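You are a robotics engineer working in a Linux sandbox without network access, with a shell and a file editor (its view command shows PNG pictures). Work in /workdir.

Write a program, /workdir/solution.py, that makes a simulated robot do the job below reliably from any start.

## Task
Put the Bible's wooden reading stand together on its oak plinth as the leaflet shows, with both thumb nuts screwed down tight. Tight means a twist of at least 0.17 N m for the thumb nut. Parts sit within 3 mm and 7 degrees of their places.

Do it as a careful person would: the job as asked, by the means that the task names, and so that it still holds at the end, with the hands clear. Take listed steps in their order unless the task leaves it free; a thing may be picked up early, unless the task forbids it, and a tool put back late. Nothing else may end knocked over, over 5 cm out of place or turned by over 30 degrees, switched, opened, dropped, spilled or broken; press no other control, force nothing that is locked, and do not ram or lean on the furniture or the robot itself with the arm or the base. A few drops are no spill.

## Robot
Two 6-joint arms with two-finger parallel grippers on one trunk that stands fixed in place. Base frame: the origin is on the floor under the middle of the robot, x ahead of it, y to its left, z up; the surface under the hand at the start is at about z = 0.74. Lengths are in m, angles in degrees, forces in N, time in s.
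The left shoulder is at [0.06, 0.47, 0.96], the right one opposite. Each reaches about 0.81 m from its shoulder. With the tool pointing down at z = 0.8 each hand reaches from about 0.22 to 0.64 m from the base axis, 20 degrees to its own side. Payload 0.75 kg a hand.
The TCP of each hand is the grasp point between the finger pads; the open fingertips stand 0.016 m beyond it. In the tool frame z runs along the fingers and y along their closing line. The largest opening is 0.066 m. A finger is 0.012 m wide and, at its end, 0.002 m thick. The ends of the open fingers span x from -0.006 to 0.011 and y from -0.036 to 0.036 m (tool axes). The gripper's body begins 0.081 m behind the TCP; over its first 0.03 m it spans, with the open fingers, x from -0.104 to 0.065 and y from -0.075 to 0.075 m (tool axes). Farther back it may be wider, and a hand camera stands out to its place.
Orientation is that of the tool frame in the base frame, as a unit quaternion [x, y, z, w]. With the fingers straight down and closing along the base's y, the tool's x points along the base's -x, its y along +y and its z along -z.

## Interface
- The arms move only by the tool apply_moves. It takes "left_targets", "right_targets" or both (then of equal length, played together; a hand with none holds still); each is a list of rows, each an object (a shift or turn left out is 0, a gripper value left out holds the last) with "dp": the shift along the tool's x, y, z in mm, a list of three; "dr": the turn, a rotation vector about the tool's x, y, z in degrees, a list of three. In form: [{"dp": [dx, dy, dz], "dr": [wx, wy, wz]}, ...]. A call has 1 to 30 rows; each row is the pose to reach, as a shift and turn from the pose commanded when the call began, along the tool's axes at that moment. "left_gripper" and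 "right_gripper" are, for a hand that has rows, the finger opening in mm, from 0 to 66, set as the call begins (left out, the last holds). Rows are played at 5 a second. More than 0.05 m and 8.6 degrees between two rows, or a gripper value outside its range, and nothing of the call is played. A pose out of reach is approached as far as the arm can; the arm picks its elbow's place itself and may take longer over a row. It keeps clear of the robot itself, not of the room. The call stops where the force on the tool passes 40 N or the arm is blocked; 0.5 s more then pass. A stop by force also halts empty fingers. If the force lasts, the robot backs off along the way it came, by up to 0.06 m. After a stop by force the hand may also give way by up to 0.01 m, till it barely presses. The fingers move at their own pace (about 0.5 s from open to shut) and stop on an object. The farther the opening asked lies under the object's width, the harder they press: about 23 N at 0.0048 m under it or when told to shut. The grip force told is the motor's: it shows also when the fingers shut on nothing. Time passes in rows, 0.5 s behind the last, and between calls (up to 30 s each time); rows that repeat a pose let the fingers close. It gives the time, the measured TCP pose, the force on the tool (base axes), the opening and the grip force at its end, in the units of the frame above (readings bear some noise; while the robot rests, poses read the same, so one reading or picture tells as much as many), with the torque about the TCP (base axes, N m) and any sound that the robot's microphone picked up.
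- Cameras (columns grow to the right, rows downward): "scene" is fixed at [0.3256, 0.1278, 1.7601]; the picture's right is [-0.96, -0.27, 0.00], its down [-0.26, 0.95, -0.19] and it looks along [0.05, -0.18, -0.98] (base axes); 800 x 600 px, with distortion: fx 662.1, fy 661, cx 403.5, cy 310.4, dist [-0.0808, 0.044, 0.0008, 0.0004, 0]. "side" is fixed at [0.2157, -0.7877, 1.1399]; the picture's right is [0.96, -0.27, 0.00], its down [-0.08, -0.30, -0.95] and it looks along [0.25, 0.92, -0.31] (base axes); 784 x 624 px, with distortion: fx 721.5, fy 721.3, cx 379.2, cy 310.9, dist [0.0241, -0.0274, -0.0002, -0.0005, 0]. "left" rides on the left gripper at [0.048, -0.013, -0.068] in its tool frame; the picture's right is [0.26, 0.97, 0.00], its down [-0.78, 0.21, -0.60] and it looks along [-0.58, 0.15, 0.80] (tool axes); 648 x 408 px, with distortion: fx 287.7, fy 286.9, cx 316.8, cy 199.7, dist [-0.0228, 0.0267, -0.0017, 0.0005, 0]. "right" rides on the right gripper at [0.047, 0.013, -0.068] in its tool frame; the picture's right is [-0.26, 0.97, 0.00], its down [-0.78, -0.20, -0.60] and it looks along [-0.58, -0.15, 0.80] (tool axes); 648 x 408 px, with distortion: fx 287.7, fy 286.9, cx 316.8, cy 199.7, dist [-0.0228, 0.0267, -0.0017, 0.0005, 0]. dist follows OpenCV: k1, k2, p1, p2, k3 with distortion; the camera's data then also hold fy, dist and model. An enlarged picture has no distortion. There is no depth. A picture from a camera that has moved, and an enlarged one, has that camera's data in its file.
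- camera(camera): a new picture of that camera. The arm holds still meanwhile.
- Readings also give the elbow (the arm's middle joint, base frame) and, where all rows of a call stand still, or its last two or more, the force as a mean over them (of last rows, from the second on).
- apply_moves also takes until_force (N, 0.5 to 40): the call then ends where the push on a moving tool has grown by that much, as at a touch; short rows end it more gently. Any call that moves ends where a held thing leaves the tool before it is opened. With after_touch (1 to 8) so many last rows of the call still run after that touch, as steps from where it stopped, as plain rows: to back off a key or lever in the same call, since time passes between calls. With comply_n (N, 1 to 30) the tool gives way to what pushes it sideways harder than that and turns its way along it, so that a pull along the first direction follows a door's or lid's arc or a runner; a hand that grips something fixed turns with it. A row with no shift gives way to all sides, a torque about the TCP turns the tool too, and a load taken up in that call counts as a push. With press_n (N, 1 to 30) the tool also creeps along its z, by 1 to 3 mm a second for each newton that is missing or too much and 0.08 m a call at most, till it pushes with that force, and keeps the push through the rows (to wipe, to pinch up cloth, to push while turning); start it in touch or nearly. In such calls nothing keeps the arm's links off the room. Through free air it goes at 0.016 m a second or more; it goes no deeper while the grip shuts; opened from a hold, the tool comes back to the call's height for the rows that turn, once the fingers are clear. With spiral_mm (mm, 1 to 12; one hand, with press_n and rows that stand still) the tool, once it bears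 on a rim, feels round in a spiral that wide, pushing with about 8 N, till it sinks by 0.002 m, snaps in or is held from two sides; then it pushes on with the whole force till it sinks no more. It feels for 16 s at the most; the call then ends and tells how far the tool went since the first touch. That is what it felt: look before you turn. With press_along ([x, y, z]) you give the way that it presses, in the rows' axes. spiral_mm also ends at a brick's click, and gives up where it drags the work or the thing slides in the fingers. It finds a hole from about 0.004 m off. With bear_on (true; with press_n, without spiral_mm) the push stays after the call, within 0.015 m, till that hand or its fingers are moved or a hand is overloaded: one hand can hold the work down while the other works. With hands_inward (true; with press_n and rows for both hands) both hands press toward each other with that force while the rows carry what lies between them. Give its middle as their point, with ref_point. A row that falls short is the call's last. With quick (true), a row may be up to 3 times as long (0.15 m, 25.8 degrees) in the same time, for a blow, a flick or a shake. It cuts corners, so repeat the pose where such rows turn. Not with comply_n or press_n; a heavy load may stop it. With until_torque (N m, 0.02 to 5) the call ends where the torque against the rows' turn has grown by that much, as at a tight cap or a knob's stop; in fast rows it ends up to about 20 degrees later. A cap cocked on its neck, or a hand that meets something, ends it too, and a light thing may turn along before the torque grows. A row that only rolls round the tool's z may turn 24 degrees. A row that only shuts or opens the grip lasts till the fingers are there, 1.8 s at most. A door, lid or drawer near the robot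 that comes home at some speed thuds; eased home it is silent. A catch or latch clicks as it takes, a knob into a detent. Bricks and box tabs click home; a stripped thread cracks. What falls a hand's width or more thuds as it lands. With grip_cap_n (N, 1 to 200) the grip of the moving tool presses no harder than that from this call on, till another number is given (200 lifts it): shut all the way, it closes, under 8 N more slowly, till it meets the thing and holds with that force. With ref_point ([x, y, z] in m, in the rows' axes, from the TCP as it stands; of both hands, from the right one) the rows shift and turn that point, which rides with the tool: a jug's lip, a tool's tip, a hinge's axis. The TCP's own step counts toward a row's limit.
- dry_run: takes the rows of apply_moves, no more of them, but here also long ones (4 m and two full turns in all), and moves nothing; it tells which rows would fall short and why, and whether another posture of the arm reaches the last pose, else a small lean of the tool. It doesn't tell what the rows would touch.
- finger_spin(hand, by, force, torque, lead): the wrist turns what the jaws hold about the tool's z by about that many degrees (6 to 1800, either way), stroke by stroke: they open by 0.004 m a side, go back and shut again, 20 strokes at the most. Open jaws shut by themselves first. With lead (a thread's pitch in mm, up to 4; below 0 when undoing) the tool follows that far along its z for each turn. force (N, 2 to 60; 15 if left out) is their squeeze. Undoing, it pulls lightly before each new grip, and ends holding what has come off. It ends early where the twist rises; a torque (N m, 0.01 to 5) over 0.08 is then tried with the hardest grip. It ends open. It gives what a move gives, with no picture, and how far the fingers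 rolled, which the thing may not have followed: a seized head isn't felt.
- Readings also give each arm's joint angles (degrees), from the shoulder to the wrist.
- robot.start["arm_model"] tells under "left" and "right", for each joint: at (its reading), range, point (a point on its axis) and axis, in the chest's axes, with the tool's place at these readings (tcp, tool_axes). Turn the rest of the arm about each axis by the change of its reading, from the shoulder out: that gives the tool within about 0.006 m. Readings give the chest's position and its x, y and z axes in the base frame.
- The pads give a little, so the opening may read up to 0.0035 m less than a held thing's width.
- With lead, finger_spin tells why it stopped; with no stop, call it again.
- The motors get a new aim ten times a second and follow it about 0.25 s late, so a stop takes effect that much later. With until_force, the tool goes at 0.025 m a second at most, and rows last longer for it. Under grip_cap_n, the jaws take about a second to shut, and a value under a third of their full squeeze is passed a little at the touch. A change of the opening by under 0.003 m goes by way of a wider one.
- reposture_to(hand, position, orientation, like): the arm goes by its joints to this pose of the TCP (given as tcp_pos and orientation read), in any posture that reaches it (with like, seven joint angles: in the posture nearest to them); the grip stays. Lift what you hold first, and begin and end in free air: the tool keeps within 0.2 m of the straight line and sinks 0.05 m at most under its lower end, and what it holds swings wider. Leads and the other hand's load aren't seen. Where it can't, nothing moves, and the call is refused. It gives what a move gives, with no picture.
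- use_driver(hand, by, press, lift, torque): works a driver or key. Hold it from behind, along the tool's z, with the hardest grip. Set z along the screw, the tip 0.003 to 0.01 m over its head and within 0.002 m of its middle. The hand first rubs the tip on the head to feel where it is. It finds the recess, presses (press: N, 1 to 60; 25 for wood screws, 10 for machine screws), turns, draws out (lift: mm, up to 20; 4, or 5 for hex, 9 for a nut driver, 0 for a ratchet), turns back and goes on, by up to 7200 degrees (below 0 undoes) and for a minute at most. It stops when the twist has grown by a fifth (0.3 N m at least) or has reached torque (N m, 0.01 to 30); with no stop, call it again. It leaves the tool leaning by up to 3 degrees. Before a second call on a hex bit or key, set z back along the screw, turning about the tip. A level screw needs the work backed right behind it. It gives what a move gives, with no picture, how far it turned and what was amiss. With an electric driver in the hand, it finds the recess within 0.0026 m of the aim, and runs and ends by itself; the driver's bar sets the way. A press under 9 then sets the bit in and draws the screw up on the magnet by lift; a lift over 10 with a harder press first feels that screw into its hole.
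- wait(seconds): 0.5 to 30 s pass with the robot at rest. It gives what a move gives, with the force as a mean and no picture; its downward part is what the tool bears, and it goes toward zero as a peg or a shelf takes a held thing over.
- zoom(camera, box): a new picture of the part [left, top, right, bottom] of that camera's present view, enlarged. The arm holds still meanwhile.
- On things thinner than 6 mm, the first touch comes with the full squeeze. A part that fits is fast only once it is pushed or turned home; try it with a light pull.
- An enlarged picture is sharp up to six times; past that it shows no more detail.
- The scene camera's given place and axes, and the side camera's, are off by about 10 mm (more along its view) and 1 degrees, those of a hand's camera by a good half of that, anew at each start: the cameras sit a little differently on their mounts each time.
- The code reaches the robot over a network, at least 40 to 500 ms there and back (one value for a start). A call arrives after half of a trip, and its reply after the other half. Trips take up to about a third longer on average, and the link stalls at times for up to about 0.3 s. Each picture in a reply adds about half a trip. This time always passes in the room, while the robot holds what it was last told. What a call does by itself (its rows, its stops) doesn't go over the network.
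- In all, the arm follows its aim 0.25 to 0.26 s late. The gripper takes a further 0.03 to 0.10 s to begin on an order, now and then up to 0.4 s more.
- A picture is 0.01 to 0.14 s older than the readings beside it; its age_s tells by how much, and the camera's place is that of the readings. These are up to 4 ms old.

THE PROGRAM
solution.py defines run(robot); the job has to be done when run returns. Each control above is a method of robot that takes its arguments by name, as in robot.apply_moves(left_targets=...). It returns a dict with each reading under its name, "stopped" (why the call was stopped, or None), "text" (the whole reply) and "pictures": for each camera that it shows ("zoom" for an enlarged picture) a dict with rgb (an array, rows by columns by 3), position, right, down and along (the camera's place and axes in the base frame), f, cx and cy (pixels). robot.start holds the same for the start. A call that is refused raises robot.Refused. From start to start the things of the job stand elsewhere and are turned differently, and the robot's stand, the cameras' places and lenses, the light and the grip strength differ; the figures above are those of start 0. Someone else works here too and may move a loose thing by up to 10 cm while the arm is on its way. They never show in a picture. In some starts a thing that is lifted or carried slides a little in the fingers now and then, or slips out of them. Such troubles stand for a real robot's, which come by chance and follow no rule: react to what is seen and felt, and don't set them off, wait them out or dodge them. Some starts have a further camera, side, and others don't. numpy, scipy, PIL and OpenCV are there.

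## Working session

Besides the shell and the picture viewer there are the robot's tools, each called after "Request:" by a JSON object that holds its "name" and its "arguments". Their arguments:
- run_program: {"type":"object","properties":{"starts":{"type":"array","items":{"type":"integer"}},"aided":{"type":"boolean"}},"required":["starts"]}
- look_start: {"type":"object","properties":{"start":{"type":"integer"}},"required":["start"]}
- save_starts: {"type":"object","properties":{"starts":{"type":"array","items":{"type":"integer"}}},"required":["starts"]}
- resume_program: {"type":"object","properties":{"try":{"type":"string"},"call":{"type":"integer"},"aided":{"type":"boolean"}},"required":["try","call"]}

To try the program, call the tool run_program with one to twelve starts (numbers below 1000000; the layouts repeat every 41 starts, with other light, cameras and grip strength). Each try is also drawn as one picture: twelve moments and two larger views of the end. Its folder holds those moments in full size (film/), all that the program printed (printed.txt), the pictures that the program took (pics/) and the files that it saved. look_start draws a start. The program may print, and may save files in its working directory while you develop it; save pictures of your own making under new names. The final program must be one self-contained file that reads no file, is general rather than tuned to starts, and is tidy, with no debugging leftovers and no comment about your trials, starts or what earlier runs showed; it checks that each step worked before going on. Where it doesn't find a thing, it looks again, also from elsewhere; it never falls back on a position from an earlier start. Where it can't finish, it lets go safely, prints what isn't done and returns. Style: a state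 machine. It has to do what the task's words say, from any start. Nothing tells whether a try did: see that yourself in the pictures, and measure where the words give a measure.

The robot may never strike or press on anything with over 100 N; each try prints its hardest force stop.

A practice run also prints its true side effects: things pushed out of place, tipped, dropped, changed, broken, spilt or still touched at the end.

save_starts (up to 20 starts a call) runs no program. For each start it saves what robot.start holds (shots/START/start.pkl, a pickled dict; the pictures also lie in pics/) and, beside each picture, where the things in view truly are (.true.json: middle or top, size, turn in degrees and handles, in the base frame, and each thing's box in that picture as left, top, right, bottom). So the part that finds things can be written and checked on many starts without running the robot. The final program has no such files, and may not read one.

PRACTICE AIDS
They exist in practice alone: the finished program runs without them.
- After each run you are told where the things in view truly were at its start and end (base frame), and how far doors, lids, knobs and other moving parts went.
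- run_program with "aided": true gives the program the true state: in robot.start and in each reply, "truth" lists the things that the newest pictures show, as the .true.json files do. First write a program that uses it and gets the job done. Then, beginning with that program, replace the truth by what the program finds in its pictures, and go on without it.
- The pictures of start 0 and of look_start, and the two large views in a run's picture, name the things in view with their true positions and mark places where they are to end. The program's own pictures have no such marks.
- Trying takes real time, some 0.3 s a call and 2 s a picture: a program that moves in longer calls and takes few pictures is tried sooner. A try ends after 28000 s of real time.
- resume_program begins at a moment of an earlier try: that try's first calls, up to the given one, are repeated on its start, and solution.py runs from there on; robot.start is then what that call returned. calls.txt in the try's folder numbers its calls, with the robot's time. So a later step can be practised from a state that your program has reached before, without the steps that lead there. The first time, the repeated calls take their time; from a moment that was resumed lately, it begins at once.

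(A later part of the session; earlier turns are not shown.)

```bash
cd /workdir; cat src/i_moves.py
```

```text
# ------------------------------------------------------------------- moves

class Trouble(Exception):
    """A step did not come out as it should."""


class Hands:
    """The moves of the job, each guided by the hand's camera and checked."""

    def __init__(self, world):
        self.world = world

    def gripped(self, arm):
        """Whether the fingers have shut on something of the width that their grasp is meant for."""
        return -5 * MM < arm.opening - arm.grasp.width < 3.5 * MM

    def expect(self, arm, stopped=None):
        load = self.world.load(arm)
        if load and arm.opening < 3 * MM:
            raise Trouble(f"the {load.kind.name} has left the {arm.name} hand")
        if stopped:
            raise Trouble(f"the {arm.name} arm was {stopped}")

    def move(self, arm, pose, pace=0.5, **options):
        self.expect(arm, arm.move(pose, pace, **options))

    def see(self, arm, thing, above=False, again=False):
        """Looks at a thing. One that has been seen just before may now be out of sight, but not gainsaid."""
        self.world.look(arm, thing, above)
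        shown = any(each.shown for each in [thing] + self.world.riders(thing))
        if not (shown or thing.carrier is arm or (again and not thing.gainsaid)):
            raise Trouble(f"the {arm.name} camera does not show the {thing.kind.name} where it should be")

    def travel(self, arm, target, opening=None, stay_up=False):
        """Goes to a pose: up till there is room, across, and down."""
        world, load = self.world, self.world.load(arm)
        room = Room(world, hands=[world.other(arm)])
        points = hand_points(max(arm.opening, opening or 0))
        if load:
            points = np.vstack([points, carry(load.local, load.shape.skin(8 * MM))])

        def above(pose):
            heights = [raised(pose, height) for height in np.arange(0, 0.3, 0.01)]
            return next((each for each in heights if room.roomy(each, points)), pose)

        rise, end = above(arm.pose), above(target)
        first, last = arm.joints_for(rise), arm.joints_for(end)
        count = 2 + int(np.abs(last - first)[:5].max() / (1.5 * DEG) + abs(last - first)[5] / (8 * DEG))
        crossing, up = np.linspace(first, last, count), np.array([0, -1, 0, 0, 1, 0]) * DEG
        lifts = np.array([next((lift for lift in range(30) if room.gap(carry(arm.pose_at(joints + lift * up), points), ROOMY)
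                                > 0.8 * ROOMY), 30) for joints in crossing])
        offsets = np.abs(np.subtract.outer(np.arange(count), np.arange(count)))
        lifts = (lifts - np.maximum(offsets - 3, 0)).max(1)
        if apart(arm.pose, arm.pose_at(first + lifts[0] * up))[0] > 5 * MM:
            self.expect(arm, arm.follow(arm.straight(rise) + [first + lifts[0] * up], 0.6))
        self.expect(arm, arm.follow(crossing + np.outer(lifts, up), 0.8 if load else 1.0, opening=opening))
        if apart(arm.pose, target)[0] > 8 * MM and not stay_up:
            self.move(arm, target, 0.6)

    def retire(self, arm):
        """Takes an empty hand out of the way and out of sight; one with a load only rises clear."""
        if self.world.load(arm):
            self.travel(arm, arm.pose, stay_up=True)
        elif apart(arm.pose, arm.rest)[0] > 0.03:
            self.travel(arm, arm.rest)

    def home_in(self, arm, pose):
        """Goes the last millimetres to a pose, but does not stay pressing on what the fingertips meet."""
        for back in (4 * MM, MM, 0, 0):
            if arm.borne or (not back and apart(arm.pose, pose)[0] < 1.8 * MM):
                break
            self.expect(arm, arm.play([arm.joints_for(backed(pose, back))] * 2))
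        if arm.borne:
            self.expect(arm, arm.play([arm.joints_for(raised(arm.pose, MM))] * 2, 0))

    def approach(self, thing, hold, distance=0.06):
        """Brings the open hand in front of a hold on a thing, and looks at it."""
        self.travel(hold.arm, backed(thing.pose @ hold.way @ hold.grasp.pose, distance), hold.grasp.opening)
        self.see(hold.arm, thing, thing.kind.seen_from_above)

    def close_on(self, thing, hold):
        """Goes in to a hold on a thing and shuts the hand; gives the thing's pose in the hand."""
        arm, tool = hold.arm, hold.way @ hold.grasp.pose
        self.move(arm, backed(thing.pose @ tool, 0.022), 0.4)
        self.see(arm, thing, again=True)
        self.move(arm, backed(thing.pose @ tool, 0.008), 0.4)
        self.home_in(arm, thing.pose @ tool)
        if apart(arm.pose, thing.pose @ tool)[0] > 6 * MM:
            raise Trouble(f"the {arm.name} hand does not get to the {thing.kind.name}")
        arm.grasp = hold.grasp
        arm.grip(0)
        if not self.gripped(arm):
            raise Trouble(f"the {arm.name} hand has not got the {thing.kind.name}")
        off = inverse(thing.pose @ tool) @ arm.pose
        return inverse(hold.grasp.pose @ frame(turn(turn_vector(off[:3, :3]) * EY), off[:3, 3] * (1, 0, 1)))

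    def ease(self, arm):
        """Takes the push off whatever the hand bears on."""
        arm.play([arm.joints] * 2, 0)

    def let_go(self, arm, back=0.05):
        self.ease(arm)
        arm.grip(arm.grasp.opening)
        arm.grasp = None
        self.move(arm, backed(arm.pose, back), 0.3)

    def pick(self, thing, hold):
        local = self.close_on(thing, hold)
        thing.carrier, thing.local, thing.freedom = hold.arm, local, IN_HAND
        self.move(hold.arm, raised(hold.arm.pose, thing.kind.joint.entry + 0.015), 0.2)
        self.see(hold.arm, thing)

    def hand_over(self, thing, pose, taker):
        giver = thing.carrier
        self.travel(giver, pose @ inverse(thing.local))
        self.see(giver, thing)
        self.approach(thing, taker, 0.08)
        local = self.close_on(thing, taker)
        thing.carrier, thing.local = taker.arm, local
        self.let_go(giver, 0.09)
        taker.arm.grip(0)
        self.expect(taker.arm)
        self.retire(giver)
        self.see(taker.arm, thing)

    def lower(self, thing, goal, heights, learn=0.0):
        """Leads a held part through these heights over its goal; tells at what height it ended."""
        arm = thing.carrier
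        path = [arm.joints_for(raised(goal, height) @ inverse(thing.local)) for height in heights]
        self.expect(arm, arm.play(path + path[-1:], learn))
        return thing.pose[2, 3] - goal[2, 3]

    def lay_down(self, thing, goal):
        arm = thing.carrier
        self.travel(arm, raised(goal, 0.02) @ inverse(thing.local))
        self.see(arm, thing)
        self.lower(thing, goal, (0.012, 0.008), 0.6)
        for height in np.arange(4, -12, -3) * MM:
            if self.lower(thing, goal, [height]) > height + 3 * MM:
                break
        flat = flat_pose(*thing.pose[:2, 3], goal[2, 3], heading((thing.pose @ inverse(goal))[:3, 0]))
        thing.carrier, thing.local, thing.freedom = None, flat @ frame(goal[:3, :3]), ON_TABLE
        self.let_go(arm)
        self.see(arm, thing)

    def insert(self, thing, plinth, seat):
        """Puts a held part down into its seat on the plinth, and tries anew where it does not go in."""
        arm, joint = thing.carrier, thing.kind.joint
        self.travel(arm, raised(plinth.pose @ seat, joint.entry + 0.02) @ inverse(thing.local))
        self.see(arm, plinth, thing.kind.seen_from_above)
        gripped_at = carry(inverse(thing.local), PADS)
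        for count, aim in enumerate(joint.aims):
            self.move(arm, raised(plinth.pose @ seat, joint.entry + 0.009) @ inverse(thing.local), 0.3)
            self.see(arm, plinth, thing.kind.seen_from_above, again=True)
            if count and length(carry(thing.local, gripped_at) - PADS) > 6 * MM:
                raise Trouble(f"the {thing.kind.name} has slid in the fingers")
            goal = plinth.pose @ shift(*aim) @ seat
            for height in (6, 4.5, 3, 2.5, 2, 2):
                self.lower(thing, goal, [joint.entry + height * MM], 0.6)
                if height <= 3 and length(thing.pose[:2, 3] - goal[:2, 3]) < 0.7 * MM:
                    break
            if self.sink(thing, goal, count < joint.spirals):
                self.world.find_in_hand(arm, self.world.hand_view(arm))
                if misfit(thing, shift(*(thing.pose - goal)[:2, 3]) @ goal) < 1.6:
                    return
            self.move(arm, raised(arm.pose, goal[2, 3] + joint.entry + 0.009 - thing.pose[2, 3]), 0.25)
        raise Trouble(f"the {thing.kind.name} does not go into its place")

    def sink(self, thing, goal, feel):
        """Lowers a part from just over its seat, and may feel it in from the rim; tells whether it went in."""
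        joint = thing.kind.joint
        for top in np.arange(joint.entry + 2 * MM, 0, -joint.stride):
            bottom = max(top - joint.stride, -2.5 * MM)
            height = self.lower(thing, goal, np.linspace(top, bottom, 4)[1:])
            entered = height < joint.entry - 7 * MM
            if height > max(bottom + joint.lag + entered * 3 * MM, joint.home):
                if feel:
                    self.lower(thing, goal, [height - MM])
                    thing.carrier.feel_in(7, 3.5)
                    self.expect(thing.carrier)
                return thing.pose[2, 3] - goal[2, 3] < joint.home
        return self.lower(thing, goal, (-3 * MM, -4.5 * MM)) < joint.home

    def slide(self, plinth, hold, poses):
        """Pinches the plinth's end and draws it over the table through these poses."""
        arm, tool = hold.arm, hold.way @ hold.grasp.pose
        self.approach(plinth, hold)
        self.close_on(plinth, hold)
        height = arm.pose[2, 3]
        for pose in poses:
            target = pose @ tool
            target[2, 3] = height
            start, count = arm.pose, 1 + int(apart(arm.pose, target)[0] / 0.05)
            for k in range(count):
                before = arm.pose
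                self.move(arm, between(start, target, (k + 1) / count), 0.25)
                plinth.put(shift(*(arm.pose - before)[:2, 3]) @ plinth.pose)
                self.see(arm, plinth, above=True)
        self.let_go(arm)
        self.see(arm, plinth, above=True)

    def screw(self, arm, nut, seat):
        """Turns a nut that sits on its stud down stroke by stroke; gives the twist that it ends with."""
        grasp, plinth = nut_kind.grasps[0], nut.carrier
        start, end = 165 * DEG * arm.side, -165 * DEG * arm.side
        nut.local, twist = raised(seat, max(0.0, nut.local[2, 3] - seat[2, 3])), 0.0
        for stroke in range(12):
            self.expect(arm, arm.roll(start))
            if stroke % 2 == 0:
                self.see(arm, nut)
            height = max(0.0, nut.local[2, 3] - seat[2, 3])
            centred = frame(DOWN, (plinth.pose @ raised(seat, height) @ grasp.pose)[:3, 3])
            joints = np.r_[arm.joints_for(centred)[:5], start]
            for _ in range(3):
                if apart(arm.pose, arm.pose_at(joints))[0] > 1.5 * MM:
                    self.expect(arm, arm.play([joints] * 2))
            arm.grasp = grasp
            arm.grip(0)
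            if not self.gripped(arm):
                raise Trouble("the fingers do not find the thumb nut")
            if arm.roll(end, 0.9 * MM, (23 if height > 4 * MM else 12) * DEG, until_torque=0.16):
                twist = max(twist, self.tighten(arm, end))
            nut.local = raised(nut.local, -min(0.9 * MM, height))
            arm.grip(0.036)
            if twist > TIGHT:
                break
        self.let_go(arm, 0.03)
        return twist

    def tighten(self, arm, end):
        """Turns on in small steps till the twist is ample or the pads slip; gives the most that it reached."""
        readings, peak = [0.0], 0.0
        while peak < AMPLE and len(readings) < 26 and abs(arm.joints[5]) < abs(end) + 8 * DEG:
            arm.roll(arm.command[5] - arm.side * (3 if readings[-1] < 0.05 else 1.2) * DEG)
            readings.append(arm.twist)
            peak = max(peak, np.mean(readings[-2:]))
        return peak - WRIST_FRICTION


# Twists in N m: what the job asks with a margin, the reading to stop at, and the wrist's own share in it.
TIGHT, AMPLE, WRIST_FRICTION = 0.21, 0.37, 0.06


def misfit(thing, goal):
    """How far a part is from its goal, with 1 for 3 mm or 5 degrees."""
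    off, middle = inverse(goal) @ thing.pose, thing.shape.skin().mean(0)
    axis = {nut_kind: EZ, peg_kind: EZ, rail_kind: EX}.get(thing.kind)
    if axis is None:
        angle = min(apart(way, off)[1] for way in thing.kind.alike)
    else:
        cosine = axis @ off[:3, :3] @ axis
        angle = np.arccos(np.clip(abs(cosine) if thing.kind is rail_kind else cosine, -1, 1))
    return max(length(carry(off, middle) - middle) / (3 * MM), angle / (5 * DEG))
```

```bash
cd /workdir/dev; cat lg.sh; cat sum.sh; ./lg.sh 037_start48 0 260 | cut -c1-260 | head -220
```

```text
#!/bin/bash
# lg.sh RUN from to [kinds to keep] : condensed log
python3 - "$@" <<'P'
import sys,re,glob
a,b=int(sys.argv[2]),int(sys.argv[3]); keep=sys.argv[4].split(',') if len(sys.argv)>4 else None
for l in open(sorted(glob.glob('/workdir/runs/%s*/log.txt'%sys.argv[1]),key=lambda f:len(f))[0]):
    m=re.search(r'[#L](\d+)',l)
    if not m or not a<=int(m.group(1))<=b or re.search(r'== .* (route|choose|count)',l): continue
    if keep: l=re.sub(r' (PL|le|nu|si|ra|pe|BL|CR)\d+:[\d./]+(\([-\d ]+\))?',lambda m:m.group(0) if m.group(1) in keep else '',l)
    l=re.sub(r'press_n=\S+ spiral_mm=\S+ press_along=\[.*?\]','SPIRAL',l); l=re.sub(r'the \w+ tool went since the first touch:','went',l); l=re.sub(r'(left|right)_gripper','g',l)
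    print(re.sub(r' +',' ',l.strip())[:200])
P
#!/bin/bash
# sum.sh RUN : one line per run with troubles and failed sinks
for d in /workdir/runs/$1*; do echo "--- $(basename $d): $(grep -c . $d/calls.txt) calls, $(grep '^==' $d/log.txt | tail -1)"
grep -h "TROUBLE\|REFUSED\|limit at 40\|thud\|crack" $d/log.txt | cut -c1-170 | head -${2:-12}
grep SINK $d/log.txt | awk '{printf "%s%s ", $3, ($4=="True"?"+":"-" $2)}'; echo " spirals $(grep -c spiral $d/log.txt)"; done
== #0 0s/0s wake
#1 4s n17 l [ 318. 579.6 1034.3] F[9 3 4] o66.0 tz0.04
#2 8s n16 r [ 319.5 -581.1 1033.7] F[10 -4 3] o66.0 tz-0.02
== #2 8s/5s survey
#16 30s n14 l [357.5 201. 995.8] F[-7 7 -2] o66.0 tz0.00
#17 32s n2 l [357.8 200.7 995.7] F[-8 8 -3] o20.0 tz0.00 g=20.0
#19 34s n2 l [358.1 200.4 995.8] F[-4 4 0] o66.0 tz0.01 g=66.0
L21 l ok 4.8s PL11:1.00/0.7(2 -4 0) BL143:0.95/0.9 CR275:0.94/0.9(2 -3 0) ra132:0.83/0.9(2 -3 -0) ra246:0.85/0.8(2 -3 -0) si131:0.84/1.0(1 -4 0) pe91:0.81/0.9(2 -3 -0) pe79:0.86/0.9(2 -3 0) le41:0.91/
L22 l ok 3.1s PL12:1.00/1.0(2 -4 0) BL143:0.95/0.9 CR275:0.94/0.9(2 -3 0) ra132:0.85/0.9(2 -3 -0) ra246:0.84/0.8(2 -3 -0) si132:0.84/1.0(1 -4 0) pe89:0.77/0.9(2 -3 -0) pe77:0.88/0.9(3 -4 0) le41:0.91/
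#23 41s n12 l [ 355.7 526.6 1001.7] F[10 2 2] o66.0 tz-0.04
L24 l ok 4.3s BL26:0.76/0.7 CR10:0.39/0.0 ra75:0.85/0.8(1 -3 -0)
L25 l ok 1.4s BL27:0.73/0.7 CR11:0.44/0.0 ra75:0.85/0.8(1 -3 -0)
#26 45s n4 l [ 314.2 581.8 1029. ] F[ 2 0 -6] o66.0 tz0.03
#27 49s n16 r [ 359.6 -150. 995.1] F[-9 -9 -4] o66.0 tz0.03
#28 50s n2 r [ 359.8 -149.9 995.2] F[-6 -6 -1] o20.0 tz0.04 g=20.0
#30 53s n2 r [ 359.9 -149.7 995.2] F[-6 -6 0] o66.0 tz0.01 g=66.0
L32 r ok 1.7s PL394:0.87/1.0(4 -3 0) BL77:0.84/0.9 CR80:0.88/0.9 ra109:0.90/0.9(1 -3 -0) si12:0.85/1.0(3 -2 -0) si24:0.85/1.0(1 -2 0) le305:0.85/0.9(5 -4 -0) nu49:0.98/0.9(3 -5 0) nu55:0.90/1.0(4 -6 0
L33 r ok 2.0s PL394:0.87/1.0(4 -3 0) BL77:0.85/0.9 CR80:0.88/0.9 ra110:0.90/0.9(1 -3 -0) si13:0.86/1.0(2 -2 -0) si24:0.85/1.0(1 -2 0) le305:0.85/0.9(5 -4 -0) nu49:0.98/0.9(3 -5 0) nu55:0.91/1.0(4 -6 0
#34 59s n10 r [ 304.3 -411.8 1000.8] F[10 2 3] o66.0 tz0.04
L35 r ok 2.0s PL16:0.92/1.0(5 -3 0) le177:0.82/0.8(4 -5 -0) nu48:0.92/1.0(2 -5 0) nu64:0.97/1.0(2 -5 0)
L36 r ok 1.4s PL16:0.91/1.0(5 -3 0) le177:0.82/0.8(4 -6 -0) nu48:0.92/1.0(2 -5 0) nu64:0.98/1.0(2 -6 0)
== #36 59s/94s make_way
== #36 59s/96s approach le r[-3 0 13 t0 c0.0]
#37 67s n16 r [ 433.8 -213.6 816.7] F[-10 -6 2] o55.9 tz-0.03 g=56.0
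L39 r ok 4.1s PL548:0.79/1.0(2 -4 0) BL72:0.77/1.0 ra36:0.75/0.9(2 -3 -0) ra38:0.68/0.8(1 -3 -0) si9:0.71/1.0(2 -4 -0) le240:0.85/0.9(1 -4 -0) nu58:0.85/1.0(1 -4 0) nu115:0.86/1.0(1 -4 0) ra94:0.82/0.
== #39 67s/103s pick le
#40 71s n4 r [ 435.9 -212.7 782.6] F[-4 -3 4] o55.9 tz-0.08
L41 r ok 1.4s PL168:0.77/0.9(3 -3 0) le171:0.88/1.0(1 -4 -0) nu38:0.78/1.0(-0 -4 0)
#42 74s n3 r [ 438.5 -211.2 769.2] F[1 0 4] o55.9 tz-0.08
#43 75s n2 r [ 436.8 -212.4 763.3] F[-8 -6 5] o55.9 tz-0.11
#44 76s n2 r [ 438.2 -212.4 761. ] F[-9 -4 4] o55.9 tz0.08
#45 78s n2 r [ 439.7 -211.5 760.9] F[-9 -5 4] o37.0 tz-0.06 g=0.0
#46 80s n8 r [ 438.9 -212.5 799.4] F[ 1 1 -8] o37.0 tz0.02
L47 r ok 1.8s PL156:0.77/0.9(2 -3 0) BL40:0.72/0.7 ra22:0.64/0.9(2 -3 -0) le138:0.76/0.9(0 -3 1) nu47:0.82/1.0(-0 -4 0) HOLD p[-0.1 0.1 20.8] r[ 0.1 179.63 -0.79]
== #47 80s/115s lay_down le
#48 86s n19 r [ 440.1 -454.9 790.3] F[10 0 -8] o37.0 tz0.10
#49 87s n2 r [ 439. -455.9 780.2] F[2 1 4] o37.0 tz-0.07
L50 r ok 1.2s le139:0.70/1.0(-1 -4 1) HOLD p[-0.1 0.3 20.9] r[ 0.07 179.68 -1.75]
#51 90s n3 r [ 436.7 -456.8 767.2] F[-5 -1 2] o37.0 tz-0.07
#52 91s n2 r [ 437.9 -457. 763.3] F[-1 0 3] o37.0 tz-0.04
#53 92s n2 r [ 437.6 -456.9 761. ] F[-4 0 3] o37.0 tz-0.03
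#54 94s n2 r [ 437.8 -456.9 760.6] F[-8 -1 12] o37.0 tz-0.04
#55 95s n2 r [ 437.9 -456.9 760.6] F[ 1 -1 6] o37.0 tz0.01
#56 97s n2 r [ 438.5 -456.8 760.6] F[ 1 -1 2] o56.1 tz-0.02 g=56.0
#57 99s n7 r [ 437.6 -454.4 810.9] F[ 2 0 -9] o56.1 tz0.09
L58 r ok 1.5s le170:0.93/1.0(-3 -4 0)
== #58 99s/134s make_way le
== #58 99s/135s approach le r[-3 0 13 t0 c0.0]
#59 102s n2 r [ 437.6 -455.5 820.2] F[ 3 1 -7] o56.1 tz0.06 g=56.0
L61 r ok 2.6s PL80:0.86/0.9(1 -3 0) le436:0.88/1.0(0 -4 0)
== #61 102s/138s pick le
#62 105s n5 r [ 435.3 -456.3 781.1] F[2 1 4] o56.1 tz0.10
L63 r ok 1.8s le169:0.91/1.0(1 -3 0)
#64 107s n3 r [ 435.6 -456.9 767.4] F[-7 0 4] o56.1 tz0.13
#65 109s n2 r [ 436.1 -456.8 763.3] F[-7 0 5] o56.1 tz0.04
#66 110s n2 r [ 438.1 -458.2 761. ] F[-6 0 5] o56.1 tz-0.07
#67 111s n2 r [ 438.1 -457.8 759.3] F[-4 0 4] o56.1 tz0.11
#68 113s n2 r [ 438.6 -457.3 759.1] F[ 2 -1 6] o37.0 tz-0.01 g=0.0
#69 115s n8 r [ 440.4 -456.2 796.1] F[-1 0 4] o0.0 tz0.01 stopped in row 8 (right hand): the held thing left the tool
!! #69 TROUBLE the ledge bar has left the right hand
== #69 115s/149s recover le
#70 116s n2 r [ 440.4 -456.2 795.9] F[-1 0 4] o0.0 tz0.01
#71 118s n2 r [ 440.2 -455.8 795.7] F[-2 0 4] o55.9 tz0.08 g=56.0
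#72 120s n7 r [ 435.6 -455.4 839.2] F[ 1 0 -8] o55.9 tz-0.12
#73 124s n10 r [ 321. -572.9 1026.1] F[ 4 0 -5] o55.9 tz-0.02
== #73 124s/154s search le
L75 S ok 1.6s PL476:0.82/1.0(2 -4 0) BL59:0.99/0.6 si82:0.89/0.9(3 -4 -0) nu58:0.86/1.0(1 -4 0) ra77:0.91/0.8(1 -3 0)
L76 S ok 2.1s PL116:0.85/0.9(2 -4 0) BL258:0.94/0.8 CR223:0.95/0.9 ra226:0.85/0.9(2 -3 -0) ra153:0.85/0.9(2 -3 -0) si126:0.87/0.8(3 -4 -0) si136:0.73/1.0(2 -4 0) pe19:0.72/0.7(3 -3 -0) pe18:0.75/0.7(3
L77 S ok 2.8s BL219:0.95/0.8 CR245:0.95/0.9 ra241:0.86/0.9(2 -3 -0) ra239:0.84/0.8(2 -3 -0) si61:0.85/0.7(3 -4 -0) si137:0.73/0.9(2 -4 0) pe19:0.71/0.7(3 -3 -0) pe18:0.75/0.7(3 -3 -0) ra205:0.87/0.8(1
L78 S ok 3.3s PL221:0.74/0.9(2 -4 0) BL14:0.92/0.8 CR20:0.98/0.8 ra90:0.88/0.8(1 -3 -0) ra30:0.97/0.8(2 -3 -0) nu58:0.86/1.0(1 -4 0) nu60:0.87/1.0(1 -4 0) ra145:0.94/0.8(1 -3 0)
L79 S ok 3.5s PL213:0.76/0.9(2 -4 0) nu58:0.87/1.0(1 -4 0) nu60:0.88/1.0(1 -4 0) ra102:0.92/0.8(1 -3 0)
L80 S ok 2.4s PL102:0.83/0.9(2 -4 0) BL92:0.95/0.7 CR210:0.96/0.9 ra168:0.85/0.9(2 -3 -0) ra157:0.84/0.9(2 -3 -0) si48:0.87/0.8(3 -4 -0) si20:0.95/0.9(2 -4 0) nu58:0.86/1.0(1 -4 0) ra246:0.89/0.8(1 -3
== #82 124s/177s make_way le
== #82 124s/177s approach nu r[-3 0 12 t0 c0.0]
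#83 140s n18 r [ 353.8 -150.4 815.7] F[-7 -6 3] o41.9 tz0.07 g=42.0
L84 r ok 2.1s PL283:0.79/1.0(3 -4 0) nu60:0.88/1.0(2 -3 0) nu71:0.88/1.0(1 -4 0) ra87:0.87/0.8(2 -3 0)
== #84 140s/183s pick nu
#85 143s n4 r [ 356.2 -149.1 780.5] F[-6 -6 4] o41.9 tz-0.07
L86 r ok 1.1s PL106:0.80/0.9(4 -5 -0) nu65:0.89/1.0(2 -4 0) nu75:0.79/1.0(1 -4 0) ra74:0.80/0.8(1 -3 0)
#87 145s n2 r [ 358.6 -148.1 768.1] F[-7 -7 3] o41.9 tz-0.09
#88 146s n2 r [ 359.2 -148.8 763.5] F[-5 -6 4] o41.9 tz-0.02
#89 148s n2 r [ 359.7 -148.4 760.8] F[-5 -4 4] o41.9 tz-0.04
#90 149s n2 r [ 360.2 -147.9 760.7] F[-2 0 6] o23.7 tz0.09 g=0.0
#91 151s n5 r [ 360.3 -148. 778.8] F[ 4 5 -8] o23.7 tz0.05
L92 r ok 1.3s PL51:0.74/0.9(4 -5 0) nu38:0.79/1.0(1 -3 1) nu75:0.79/1.0(1 -4 0) ra51:0.76/0.8(1 -3 0) HOLD p[ 0.6 0.2 20.7] r[ 0.05 -178.81 0.44]
== #92 151s/193s lay_down nu
#93 154s n2 r [ 359.6 -148.6 786.6] F[ 1 0 -9] o23.7 tz0.03
#94 158s n17 r [ 435.5 -519.1 798.2] F[12 -2 -7] o23.7 tz-0.10
#95 159s n2 r [ 435. -519.2 779.3] F[-1 1 3] o23.7 tz0.01
L96 r ok 1.3s nu38:0.84/1.0(2 -4 2) le50:0.74/0.9(0 -3 0) HOLD p[ 0.5 0.2 20.8] r[ 0.06 -178.84 0.14]
#97 162s n3 r [ 434.4 -519. 767.4] F[-7 1 4] o23.7 tz-0.06
#98 163s n2 r [ 434.6 -519.3 763.5] F[-9 2 4] o23.7 tz-0.04
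#99 164s n2 r [ 434.9 -519.3 760.7] F[-8 2 6] o23.7 tz-0.03
#100 166s n2 r [ 435.7 -519.5 760.4] F[-9 2 13] o23.7 tz0.00
#101 167s n2 r [ 435.9 -519.6 760.5] F[-8 1 7] o23.7 tz-0.01
#102 169s n2 r [ 437.1 -519.7 760.5] F[-2 0 3] o41.6 tz0.11 g=42.0
#103 171s n7 r [ 436.8 -518.7 810.5] F[ 1 0 -8] o41.6 tz0.07
L104 r ok 1.0s nu60:0.86/1.0(1 -4 0) le53:0.79/0.9(0 -3 0)
== #104 171s/224s make_way nu
== #104 171s/224s approach le r[-3 0 13 t0 c0.0]
#105 174s n4 r [ 436. -454.5 820.8] F[12 0 -6] o55.7 tz-0.05 g=56.0
L107 r ok 3.0s PL88:0.88/0.9(1 -4 0) nu70:0.91/1.0(1 -5 0) le441:0.88/1.0(0 -4 0)
== #107 174s/229s pick le
#108 178s n5 r [ 435.7 -455.3 782.8] F[1 0 6] o55.7 tz-0.08
L109 r ok 1.3s nu50:0.88/1.0(1 -5 0) le168:0.90/1.0(0 -4 0)
#110 180s n3 r [ 435.5 -456.7 767.7] F[-1 0 5] o55.7 tz0.07
#111 182s n2 r [ 435.4 -456.9 763.9] F[-2 0 4] o55.7 tz-0.06
#112 183s n2 r [ 435.8 -457.2 760.1] F[-5 0 4] o55.7 tz0.00
#113 184s n2 r [ 436. -457.2 759.9] F[-3 1 3] o37.0 tz-0.12 g=0.0
#114 187s n8 r [ 435.4 -456.5 799.4] F[ 1 0 -10] o37.0 tz0.05
L115 r ok 1.1s nu73:0.87/1.0(1 -5 0) le138:0.73/0.9(1 -4 1) HOLD p[-0.8 0.3 20.2] r[ -0.74 179.15 -2.14]
== #115 187s/238s lay_down le
#116 190s n7 r [ 435.1 -582.9 787.1] F[-9 3 1] o37.0 tz-0.11
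#117 191s n2 r [ 434.7 -583. 778.4] F[ 2 -1 4] o37.0 tz-0.08
L118 r ok 1.0s nu70:0.79/1.0(1 -4 0) le138:0.68/1.0(0 -5 -0) HOLD p[-0.8 0.5 20. ] r[ -0.76 179.14 -3.7 ]
#119 194s n3 r [ 434.2 -584.7 767.3] F[ 2 -2 5] o37.0 tz-0.04
#120 195s n2 r [ 432.4 -584. 762.2] F[-5 1 5] o37.0 tz-0.07
#121 196s n2 r [ 432.4 -583.7 760. ] F[-9 2 5] o37.0 tz-0.08
#122 198s n2 r [ 433.2 -584. 759.7] F[-9 2 15] o37.0 tz-0.04
#123 199s n2 r [ 434.2 -584.6 759.1] F[-8 2 20] o37.3 tz-0.07
#124 200s n2 r [ 434.2 -584.6 759.2] F[-6 1 8] o37.3 tz0.04
#125 202s n2 r [ 434.1 -584.5 759. ] F[-4 1 5] o56.1 tz-0.01 g=56.0
#126 204s n7 r [ 433.3 -581.5 808.7] F[ 0 0 -7] o56.1 tz0.05
L127 r ok 1.1s nu69:0.85/1.0(1 -4 0) le171:0.92/0.9(0 -4 0)
== #127 204s/254s make_way le
== #127 204s/254s approach nu r[-3 0 12 t0 c0.0]
#128 209s n14 r [ 338.8 -224. 819.1] F[ 7 6 -7] o42.1 tz0.05 g=42.0
L129 r NO 1.7s PL198:0.78/0.9(3 -4 0) nu59:0.00/0.0(-58 15 0) ra24:0.84/0.9(0 -3 0)
!! #129 TROUBLE the right camera does not show the thumb nut where it should be
== #129 209s/258s recover nu
#130 214s n15 r [ 321.8 -571. 1029.3] F[ 4 -1 -5] o42.1 tz-0.04
== #130 214s/261s search nu
L132 S ok 1.4s PL476:0.84/1.0(2 -4 0) BL55:1.00/0.6 si89:0.87/0.8(3 -4 -0) ra74:0.89/0.8(1 -3 0)
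L133 S ok 2.4s PL115:0.86/0.9(2 -4 0) BL257:0.95/0.8 CR222:0.95/0.9 ra225:0.86/0.9(2 -3 -0) ra153:0.85/0.9(2 -3 -0) si133:0.87/0.8(3 -4 -0) si137:0.73/0.9(2 -4 0) pe19:0.74/0.7(3 -3 -0) pe18:0.74/0.7(
L134 S ok 2.4s BL219:0.95/0.8 CR245:0.95/0.9 ra241:0.87/0.9(2 -3 0) ra239:0.84/0.8(2 -3 0) si61:0.85/0.7(3 -4 -0) si137:0.73/0.9(2 -4 0) pe19:0.70/0.7(3 -3 -0) pe18:0.74/0.7(3 -3 -0) ra205:0.87/0.8(1 
L135 S ok 1.9s nu71:0.90/1.0(-0 -4 0) le312:0.85/0.8(-0 -3 0)
L136 S ok 2.0s PL104:0.83/0.9(2 -4 0) BL92:0.95/0.6 CR208:0.96/0.9 ra168:0.85/0.9(2 -3 -0) ra157:0.84/0.9(2 -3 -0) si44:0.86/0.9(3 -4 -0) si20:0.93/0.9(2 -4 0) ra246:0.89/0.8(1 -3 0)
L137 S ok 1.9s nu72:0.90/1.0(-0 -4 0) le312:0.85/0.8(-0 -3 0)
== #139 214s/281s make_way nu
== #139 214s/282s approach nu r[-3 0 12 t0 c0.0]
#140 231s n15 r [ 396.3 -241.7 816.9] F[-7 -6 3] o42.1 tz0.08 g=42.0
L141 r ok 1.6s PL176:0.74/1.0(2 -4 0) nu59:0.88/1.0(1 -4 0)
== #141 231s/287s pick nu
#142 234s n4 r [ 398.4 -241.7 781.9] F[1 2 4] o42.1 tz0.05
L143 r ok 1.0s PL125:0.69/0.9(3 -4 0) nu65:0.89/1.0(1 -4 0)
#144 236s n3 r [ 400. -241.6 768.4] F[-1 1 5] o42.1 tz0.08
#145 237s n2 r [ 399.3 -243.8 763.2] F[-7 -5 4] o42.1 tz0.03
#146 239s n2 r [ 399.3 -242.7 760.2] F[-7 -5 5] o42.1 tz0.06
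#147 240s n2 r [ 398.8 -241.1 760.2] F[-5 -4 3] o23.2 tz0.05 g=0.0
#148 242s n5 r [ 399.1 -240. 779.5] F[ 4 3 -9] o23.2 tz0.06
L149 r ok 1.0s PL78:0.76/0.9(6 -3 0) nu37:0.81/1.0(0 -4 1) HOLD p[-0.2 0.1 19.8] r[ 0.06 -178.62 -0.43]
== #149 242s/295s lay_down nu
#150 246s n9 r [ 404.6 -439.4 790.2] F[10 2 -6] o23.2 tz-0.07
#151 247s n2 r [ 403.7 -441.8 778.2] F[2 1 3] o23.2 tz0.10
L152 r ok 1.1s le29:0.97/0.7(3 -5 0) nu37:0.75/1.0(-1 -3 1) HOLD p[-0.2 0. 19.9] r[ 0.06 -178.6 -0.99]
#153 250s n3 r [ 404.7 -441.4 766.5] F[-2 0 5] o23.2 tz0.14
#154 251s n2 r [ 404.6 -440.6 762.9] F[-6 0 4] o23.2 tz0.13
#155 252s n2 r [ 404.4 -441. 759.9] F[-8 0 6] o23.2 tz0.08
#156 254s n2 r [ 404.9 -441.1 759.7] F[-10 -1 14] o23.2 tz0.09
#157 255s n2 r [ 405. -441.3 759.6] F[-4 -1 8] o23.2 tz0.13
#158 256s n2 r [ 405.4 -440.1 759.8] F[-5 0 5] o42.3 tz0.11 g=42.0
#159 259s n7 r [ 406.1 -439.2 810.4] F[ 0 0 -9] o42.3 tz-0.09
L160 r ok 0.9s nu24:0.92/1.0(0 -4 0) le65:0.97/0.8(-0 -5 0) nu60:0.87/1.0(0 -3 0)
== #160 259s/310s make_way nu
== #160 259s/310s slide
#161 266s n27 r [ 561. -238.6 821.2] F[-17 -8 1] o35.2 tz-0.02 g=35.7
L163 r ok 3.1s PL543:0.80/0.9(2 -4 0) BL55:1.00/0.6 si84:0.84/0.9(3 -4 -1) ra167:0.80/0.8(1 -3 0)
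#164 270s n4 r [ 554.1 -239.7 782.7] F[4 1 4] o35.2 tz0.03
L165 r ok 1.0s PL154:0.82/0.8(3 -4 0)
#166 272s n2 r [ 554.7 -237.3 771.9] F[-17 -9 3] o35.2 tz-0.01
#167 273s n2 r [ 554.3 -237.5 768.4] F[-6 -3 4] o35.2 tz-0.03
#168 275s n2 r [ 554. -237.6 766.9] F[1 1 4] o35.2 tz0.03
#169 276s n2 r [ 553.8 -238.3 766. ] F[13 6 6] o28.3 tz0.03 g=0.0
#170 279s n8 r [ 516.6 -267.2 766.2] F[17 8 -6] o28.3 tz-0.14
L172 r ok 2.7s PL506:0.76/1.0(2 -4 0)
#173 283s n8 r [ 482.5 -300. 766.2] F[14 8 -8] o28.3 tz-0.17
L175 r ok 2.9s PL512:0.76/1.0(2 -4 0) nu33:0.90/1.0(1 -4 0)
#176 287s n8 r [ 445.1 -336.5 767.2] F[ 13 5 -10] o28.3 tz-0.07
L178 r ok 2.8s PL508:0.78/1.0(2 -4 0)
#179 291s n7 r [ 410.2 -369. 767.6] F[ 12 6 -10] o28.3 tz-0.26
L181 r ok 2.5s PL446:0.83/0.9(1 -4 -1) nu66:0.75/0.9(0 -4 1)
#182 294s n2 r [ 409.8 -370.1 768.2] F[ 8 4 -12] o28.3 tz-0.21
#183 296s n2 r [ 410.7 -371.5 770.3] F[ 9 3 -7] o35.2 tz-0.07 g=35.7
#184 298s n7 r [ 410. -373.1 823.5] F[ 0 1 -8] o35.2 tz-0.05
L186 r ok 2.4s PL568:0.87/1.0(1 -4 0) nu63:0.89/1.0(-0 -4 1)
== #186 298s/348s make_way
== #186 298s/348s approach le r[-3 0 13 t0 c0.0]
#187 306s n27 r [ 438.2 -580.8 821.3] F[-11 2 2] o56.4 tz0.01 g=56.0
L189 r ok 2.6s PL202:0.93/1.0(1 -4 0) nu136:0.88/1.0(-0 -4 1) le448:0.88/0.9(-0 -3 0) nu67:0.91/1.0(1 -4 1)
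== #189 306s/354s pick le
#190 310s n5 r [ 438. -584.7 783.2] F[ 2 -1 5] o56.4 tz0.10
L191 r ok 1.0s nu63:0.83/1.0(-0 -3 1) le162:0.85/1.0(-1 -3 0)
#192 312s n3 r [ 436.2 -585. 769. ] F[ 2 -1 5] o56.4 tz0.09
#193 314s n2 r [ 434.5 -585. 763.3] F[ 3 -1 5] o56.4 tz0.02
#194 315s n2 r [ 434. -585.7 761.1] F[0 0 5] o56.4 tz0.07
#195 317s n2 r [ 434.2 -585.3 760.8] F[-1 1 4] o37.0 tz0.03 g=0.0
#196 320s n8 r [ 433.9 -584. 801.5] F[-6 2 0] o0.0 tz-0.01 stopped in row 8 (right hand): the held thing left the tool
!! #196 TROUBLE the ledge bar has left the right hand
== #196 320s/362s recover le
#197 321s n2 r [ 434.9 -584.4 801.7] F[ 4 -1 0] o0.0 tz0.04
#198 323s n2 r [ 434.2 -584.2 801.5] F[-4 2 0] o56.1 tz-0.01 g=56.0
#199 325s n7 r [ 434. -583.7 849.8] F[ 2 0 -7] o56.1 tz-0.03
#200 328s n8 r [ 323.8 -573.1 1029.7] F[10 -4 2] o56.1 tz-0.02
== #200 328s/367s search le
L202 S ok 1.4s PL456:0.91/1.0(1 -4 0) nu65:0.91/1.0(1 -4 1)
L203 S ok 2.2s BL257:0.95/0.8 CR223:0.95/0.9 ra226:0.86/0.9(2 -3 0) ra153:0.84/0.8(2 -3 -0) si130:0.86/0.8(3 -4 -1) si134:0.73/0.9(2 -4 0) pe19:0.72/0.7(3 -3 -0) pe18:0.75/0.7(3 -3 -0) ra36:0.74/0.7(2
L204 S ok 2.3s BL219:0.95/0.8 CR245:0.95/0.9 ra241:0.87/0.9(2 -3 0) ra239:0.84/0.8(2 -3 0) si57:0.84/0.7(3 -4 -1) si136:0.74/0.9(2 -4 0) pe19:0.70/0.7(3 -3 -0) pe18:0.75/0.7(3 -3 -0) ra205:0.86/0.8(1 
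L205 S ok 1.8s PL219:0.93/1.0(1 -4 0) nu71:0.91/1.0(-0 -4 1) nu67:0.91/1.0(1 -4 1)
L206 S ok 1.9s PL36:0.80/0.5(1 -4 0) BL92:0.95/0.7 CR208:0.96/0.9 ra168:0.85/0.9(2 -3 0) ra157:0.83/0.9(2 -3 0) si42:0.86/0.8(3 -4 -1) si20:0.94/0.9(2 -4 0) ra246:0.88/0.8(1 -3 0)
L207 S ok 1.7s PL260:0.92/1.0(1 -4 0) nu71:0.91/1.0(-0 -4 1) nu65:0.92/1.0(1 -4 1)
#212 344s n14 l [357. 202.9 995.6] F[-7 7 -3] o66.0 tz-0.01
L213 l ok 1.5s BL134:0.95/0.9 CR272:0.93/0.8(2 -2 0) ra148:0.84/0.9(2 -3 0) ra247:0.85/0.8(2 -2 0) si65:0.77/1.0(1 -4 1) pe93:0.91/0.9(3 -3 -0) pe80:0.85/0.9(3 -3 0) ra9:0.51/0.6(2 -4 0)
L214 l ok 1.8s BL134:0.95/1.0 CR272:0.93/0.9(2 -2 0) ra152:0.84/0.9(2 -3 0) ra246:0.86/0.8(2 -2 0) si64:0.79/1.0(1 -4 1) pe93:0.89/0.9(3 -3 -0) pe79:0.86/0.9(3 -3 0) ra7:0.53/0.6(2 -4 0)
#215 351s n12 l [356.4 522.6 998.8] F[10 1 3] o66.0 tz0.04
L216 l ok 1.3s BL27:0.63/0.8 CR14:0.28/0.0 ra75:0.85/0.7(2 -3 -0)
L217 l ok 1.2s BL27:0.64/0.6 CR14:0.29/0.0 ra76:0.86/0.7(2 -3 -0)
#218 356s n4 l [ 314.3 580.5 1026.2] F[ 1 0 -6] o66.0 tz0.06
#219 360s n16 r [ 353.7 -152.2 993.8] F[-8 -8 -2] o56.1 tz0.06
L220 r ok 1.5s PL455:0.87/1.0(1 -4 0) BL53:0.91/0.9 CR118:0.87/0.9 ra127:0.90/0.9(3 -2 -0) ra46:0.85/0.8(2 -1 0) si13:0.99/1.0(2 -2 1) nu65:0.94/1.0(-1 -4 1) ra43:0.85/0.7(1 -3 0) nu65:0.90/1.0(1 -4 1
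L221 r ok 1.8s PL455:0.86/0.9(1 -4 0) BL54:0.91/0.9 CR118:0.87/0.9 ra124:0.91/0.9(3 -1 -0) ra45:0.83/0.8(2 -1 0) si14:0.94/1.0(2 -2 1) nu65:0.94/1.0(-1 -4 1) ra42:0.89/0.7(1 -3 0) nu65:0.91/1.0(0 -4 1
```

```bash
cd /workdir/dev; ./lg.sh 037_start43 60 140 PL,nu,le | cut -c1-220 | head -150
```

```text
#60 94s n7 r [ 436.8 -439.4 809.3] F[-1 0 -8] o56.1 tz0.08
L61 r ok 1.4s le184:0.91/0.9(1 -4 0)
== #61 94s/172s make_way le
== #61 94s/172s approach nu r[-3 0 12 t0 c0.0]
#62 98s n10 r [ 355.8 -192.9 820.1] F[-8 -8 1] o42.2 tz0.10 g=42.0
L63 r ok 2.4s PL141:0.85/0.9(1 -1 0) le47:0.95/0.5(2 -4 0) nu59:0.85/1.0(1 -1 0) nu19:0.80/1.0(1 0 0)
== #63 98s/177s pick nu
#64 101s n4 r [ 358.5 -190.1 783.1] F[0 1 5] o42.2 tz0.00
L65 r ok 1.3s PL132:0.81/0.9(1 -0 0) nu63:0.88/1.0(1 -1 0)
#66 103s n3 r [ 357. -191.2 766.3] F[-2 -2 4] o42.2 tz0.01
#67 104s n2 r [ 357.5 -190.5 764.5] F[-2 -2 5] o42.2 tz0.09
#68 105s n2 r [ 357. -191.4 761.2] F[-7 -6 4] o42.2 tz0.04
#69 106s n2 r [ 357. -190.9 760.8] F[-7 -6 5] o23.6 tz0.03 g=0.0
#70 108s n5 r [ 356.8 -191.1 778.6] F[ 0 -1 -9] o23.6 tz-0.05
L71 r ok 1.3s PL11:0.94/1.0(1 -1 0) le7:1.00/0.7(2 -5 0) nu38:0.92/1.0(2 -0 1) HOLD p[-0.3 0.1 20.6] r[ 0.04 -178.19 0.06]
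== #71 108s/191s lay_down nu
#72 110s n2 r [ 357.3 -190.6 786.9] F[ 0 0 -9] o23.6 tz-0.04
#73 113s n12 r [ 548.2 -376.1 787.3] F[-15 -3 2] o23.6 tz-0.08
L74 r ok 1.1s le73:0.73/0.8(1 -5 0) nu38:0.88/1.0(1 -3 2) HOLD p[-0.2 0.1 20.6] r[ 0.05 -178.02 -0.15]
#75 115s n3 r [ 549.1 -375.8 767.9] F[-1 0 4] o23.6 tz0.05
#76 116s n2 r [ 546.8 -376.4 761.3] F[-4 -2 4] o23.6 tz-0.01
#77 118s n2 r [ 547.6 -375.8 760.3] F[-8 -2 6] o23.6 tz0.02
#78 119s n2 r [ 547.7 -375.8 760.2] F[-12 -2 11] o23.6 tz0.05
#79 120s n2 r [ 547.8 -375.7 760.3] F[-14 -4 7] o23.6 tz0.00
#80 122s n2 r [ 547.6 -376.1 760.4] F[-3 -1 0] o41.7 tz-0.05 g=42.0
#81 124s n7 r [ 548.4 -374.1 806.8] F[ 0 1 -9] o41.7 tz0.01
L82 r ok 1.2s le72:0.77/0.8(1 -5 0) nu58:0.83/1.0(1 -4 0)
== #82 124s/207s make_way nu
== #82 124s/207s approach nu r[-3 0 12 t0 c0.0]
#83 129s n13 r [330.8 -72.1 816.6] F[ 8 12 -7] o41.7 tz0.06 g=42.0
L84 r ok 1.7s PL223:0.87/0.9(1 -2 0) nu59:0.85/1.0(1 -0 0)
== #84 129s/212s pick nu
#85 132s n4 r [329.5 -72.3 785.1] F[2 3 3] o41.7 tz0.10
L86 r ok 1.4s PL131:0.80/0.9(2 -2 0) nu65:0.86/1.0(1 0 0)
#87 134s n3 r [330. -73.4 770.4] F[-3 -5 4] o41.7 tz0.08
#88 135s n2 r [329.8 -72.8 764.8] F[-6 -9 5] o41.7 tz0.01
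#89 136s n2 r [330. -72.6 761.3] F[-6 -9 4] o41.7 tz0.05
#90 137s n2 r [330.1 -72.4 761.2] F[-5 -7 4] o23.6 tz0.01 g=0.0
#91 139s n5 r [329.8 -73.2 777.6] F[ 2 4 -8] o23.6 tz0.01
L92 r ok 1.7s PL55:0.81/0.9(2 -2 0) nu37:0.93/1.0(1 0 1) HOLD p[ 0.6 0.1 20.7] r[ 0.02 -178.04 0.24]
== #92 139s/221s lay_down nu
#93 141s n2 r [329.6 -73.3 786.8] F[ 3 4 -8] o23.6 tz0.01
#94 144s n28 r [ 391.2 -161.8 793. ] F[-10 -8 1] o0.0 tz0.05 stopped in row 8 (right hand): the held thing left the tool
!! #94 TROUBLE the thumb nut has left the right hand
== #94 144s/225s recover nu
#95 145s n2 r [ 391.7 -162. 793. ] F[-6 -6 3] o0.0 tz-0.02
#96 147s n2 r [ 391.2 -161.8 793. ] F[-2 -1 -1] o42.0 tz0.05 g=42.0
#97 149s n7 r [ 391.3 -162.5 836. ] F[ 3 1 -8] o42.0 tz-0.04
#98 154s n17 r [ 322.6 -574.4 1030.4] F[10 -4 2] o42.0 tz0.00
== #98 154s/231s search nu
L100 S ok 1.9s PL518:0.89/1.0(1 -0 0)
L101 S ok 2.5s PL191:0.90/0.9(1 -0 0)
L102 S ok 2.3s PL221:0.89/0.9(1 -0 0)
L103 S ok 1.8s le300:0.78/0.8(2 -1 0) nu63:0.93/1.0(2 -0 1)
L104 S ok 1.6s PL84:0.94/1.0(1 -0 0) le183:0.79/0.8(2 -1 0) nu63:0.94/1.0(2 -0 1)
L105 S ok 1.9s PL128:0.89/0.9(1 0 0)
L106 S ok 2.7s
#115 174s n14 l [354.2 200.7 997.5] F[-9 8 -3] o66.0 tz-0.01
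L116 l ok 1.8s PL28:0.94/0.9(1 -1 0)
L117 l ok 2.0s PL28:0.94/0.9(1 -1 0)
#118 182s n12 l [ 360.1 522.3 1002.7] F[11 2 2] o66.0 tz0.00
L119 l ok 1.2s
L120 l ok 1.3s
#121 187s n4 l [ 317.7 582.3 1032.2] F[ 0 0 -6] o66.0 tz-0.01
#122 191s n16 r [ 359.2 -148.6 995.4] F[-10 -9 -4] o42.0 tz0.00
L123 r ok 1.6s PL347:0.84/0.9(2 -2 0) le251:0.91/0.8(1 -5 0)
L124 r ok 1.9s PL347:0.86/0.9(2 -2 0) le252:0.91/0.7(1 -6 0)
#125 198s n11 r [ 300.8 -418.6 1001.1] F[9 2 3] o42.0 tz-0.01
L126 r ok 1.8s PL76:0.86/0.9(1 -2 0) le260:0.87/0.8(1 -3 0) nu65:0.92/1.0(2 -3 1)
L127 r ok 1.2s PL76:0.89/0.9(1 -2 0) le260:0.87/0.8(1 -3 0) nu65:0.92/1.0(2 -3 1)
#128 205s n11 r [ 228.1 -122.4 994.8] F[ -5 -10 -5] o42.0 tz0.01
L129 r ok 1.4s PL299:0.89/1.0(2 -2 0) le110:0.93/0.8(2 -5 0)
L130 r ok 2.0s PL300:0.90/1.0(3 -2 0) le112:0.94/0.8(2 -6 0)
== #130 205s/314s make_way nu
== #130 205s/314s approach nu r[-2 0 6 t135 c3.9]
#131 212s n11 r [329.1 -73.3 802.5] F[ -5 -14 5] o42.0 tz-0.01 g=42.0
L132 r ok 1.9s PL91:0.86/0.9(5 -3 0) nu69:0.53/1.0(0 2 1)
!! #132 TROUBLE what seemed to be a thumb nut is none
== #132 212s/332s recover nu
#133 218s n21 r [ 319.3 -579.4 1030.9] F[10 -4 3] o42.0 tz-0.03
== #133 218s/335s search nu
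L135 S ok 1.8s PL518:0.89/1.0(1 -0 0)
L136 S ok 2.2s PL191:0.90/0.9(1 -0 0)
L137 S ok 2.6s PL221:0.90/0.9(1 -0 0)
L138 S ok 1.6s le300:0.78/0.8(2 -1 0) nu63:0.92/1.0(2 -0 1)
L139 S ok 1.3s PL84:0.94/1.0(1 -0 0) le183:0.77/0.8(2 -1 0) nu63:0.93/1.0(2 -0 1)
L140 S ok 1.6s PL128:0.89/0.9(1 0 0)
```

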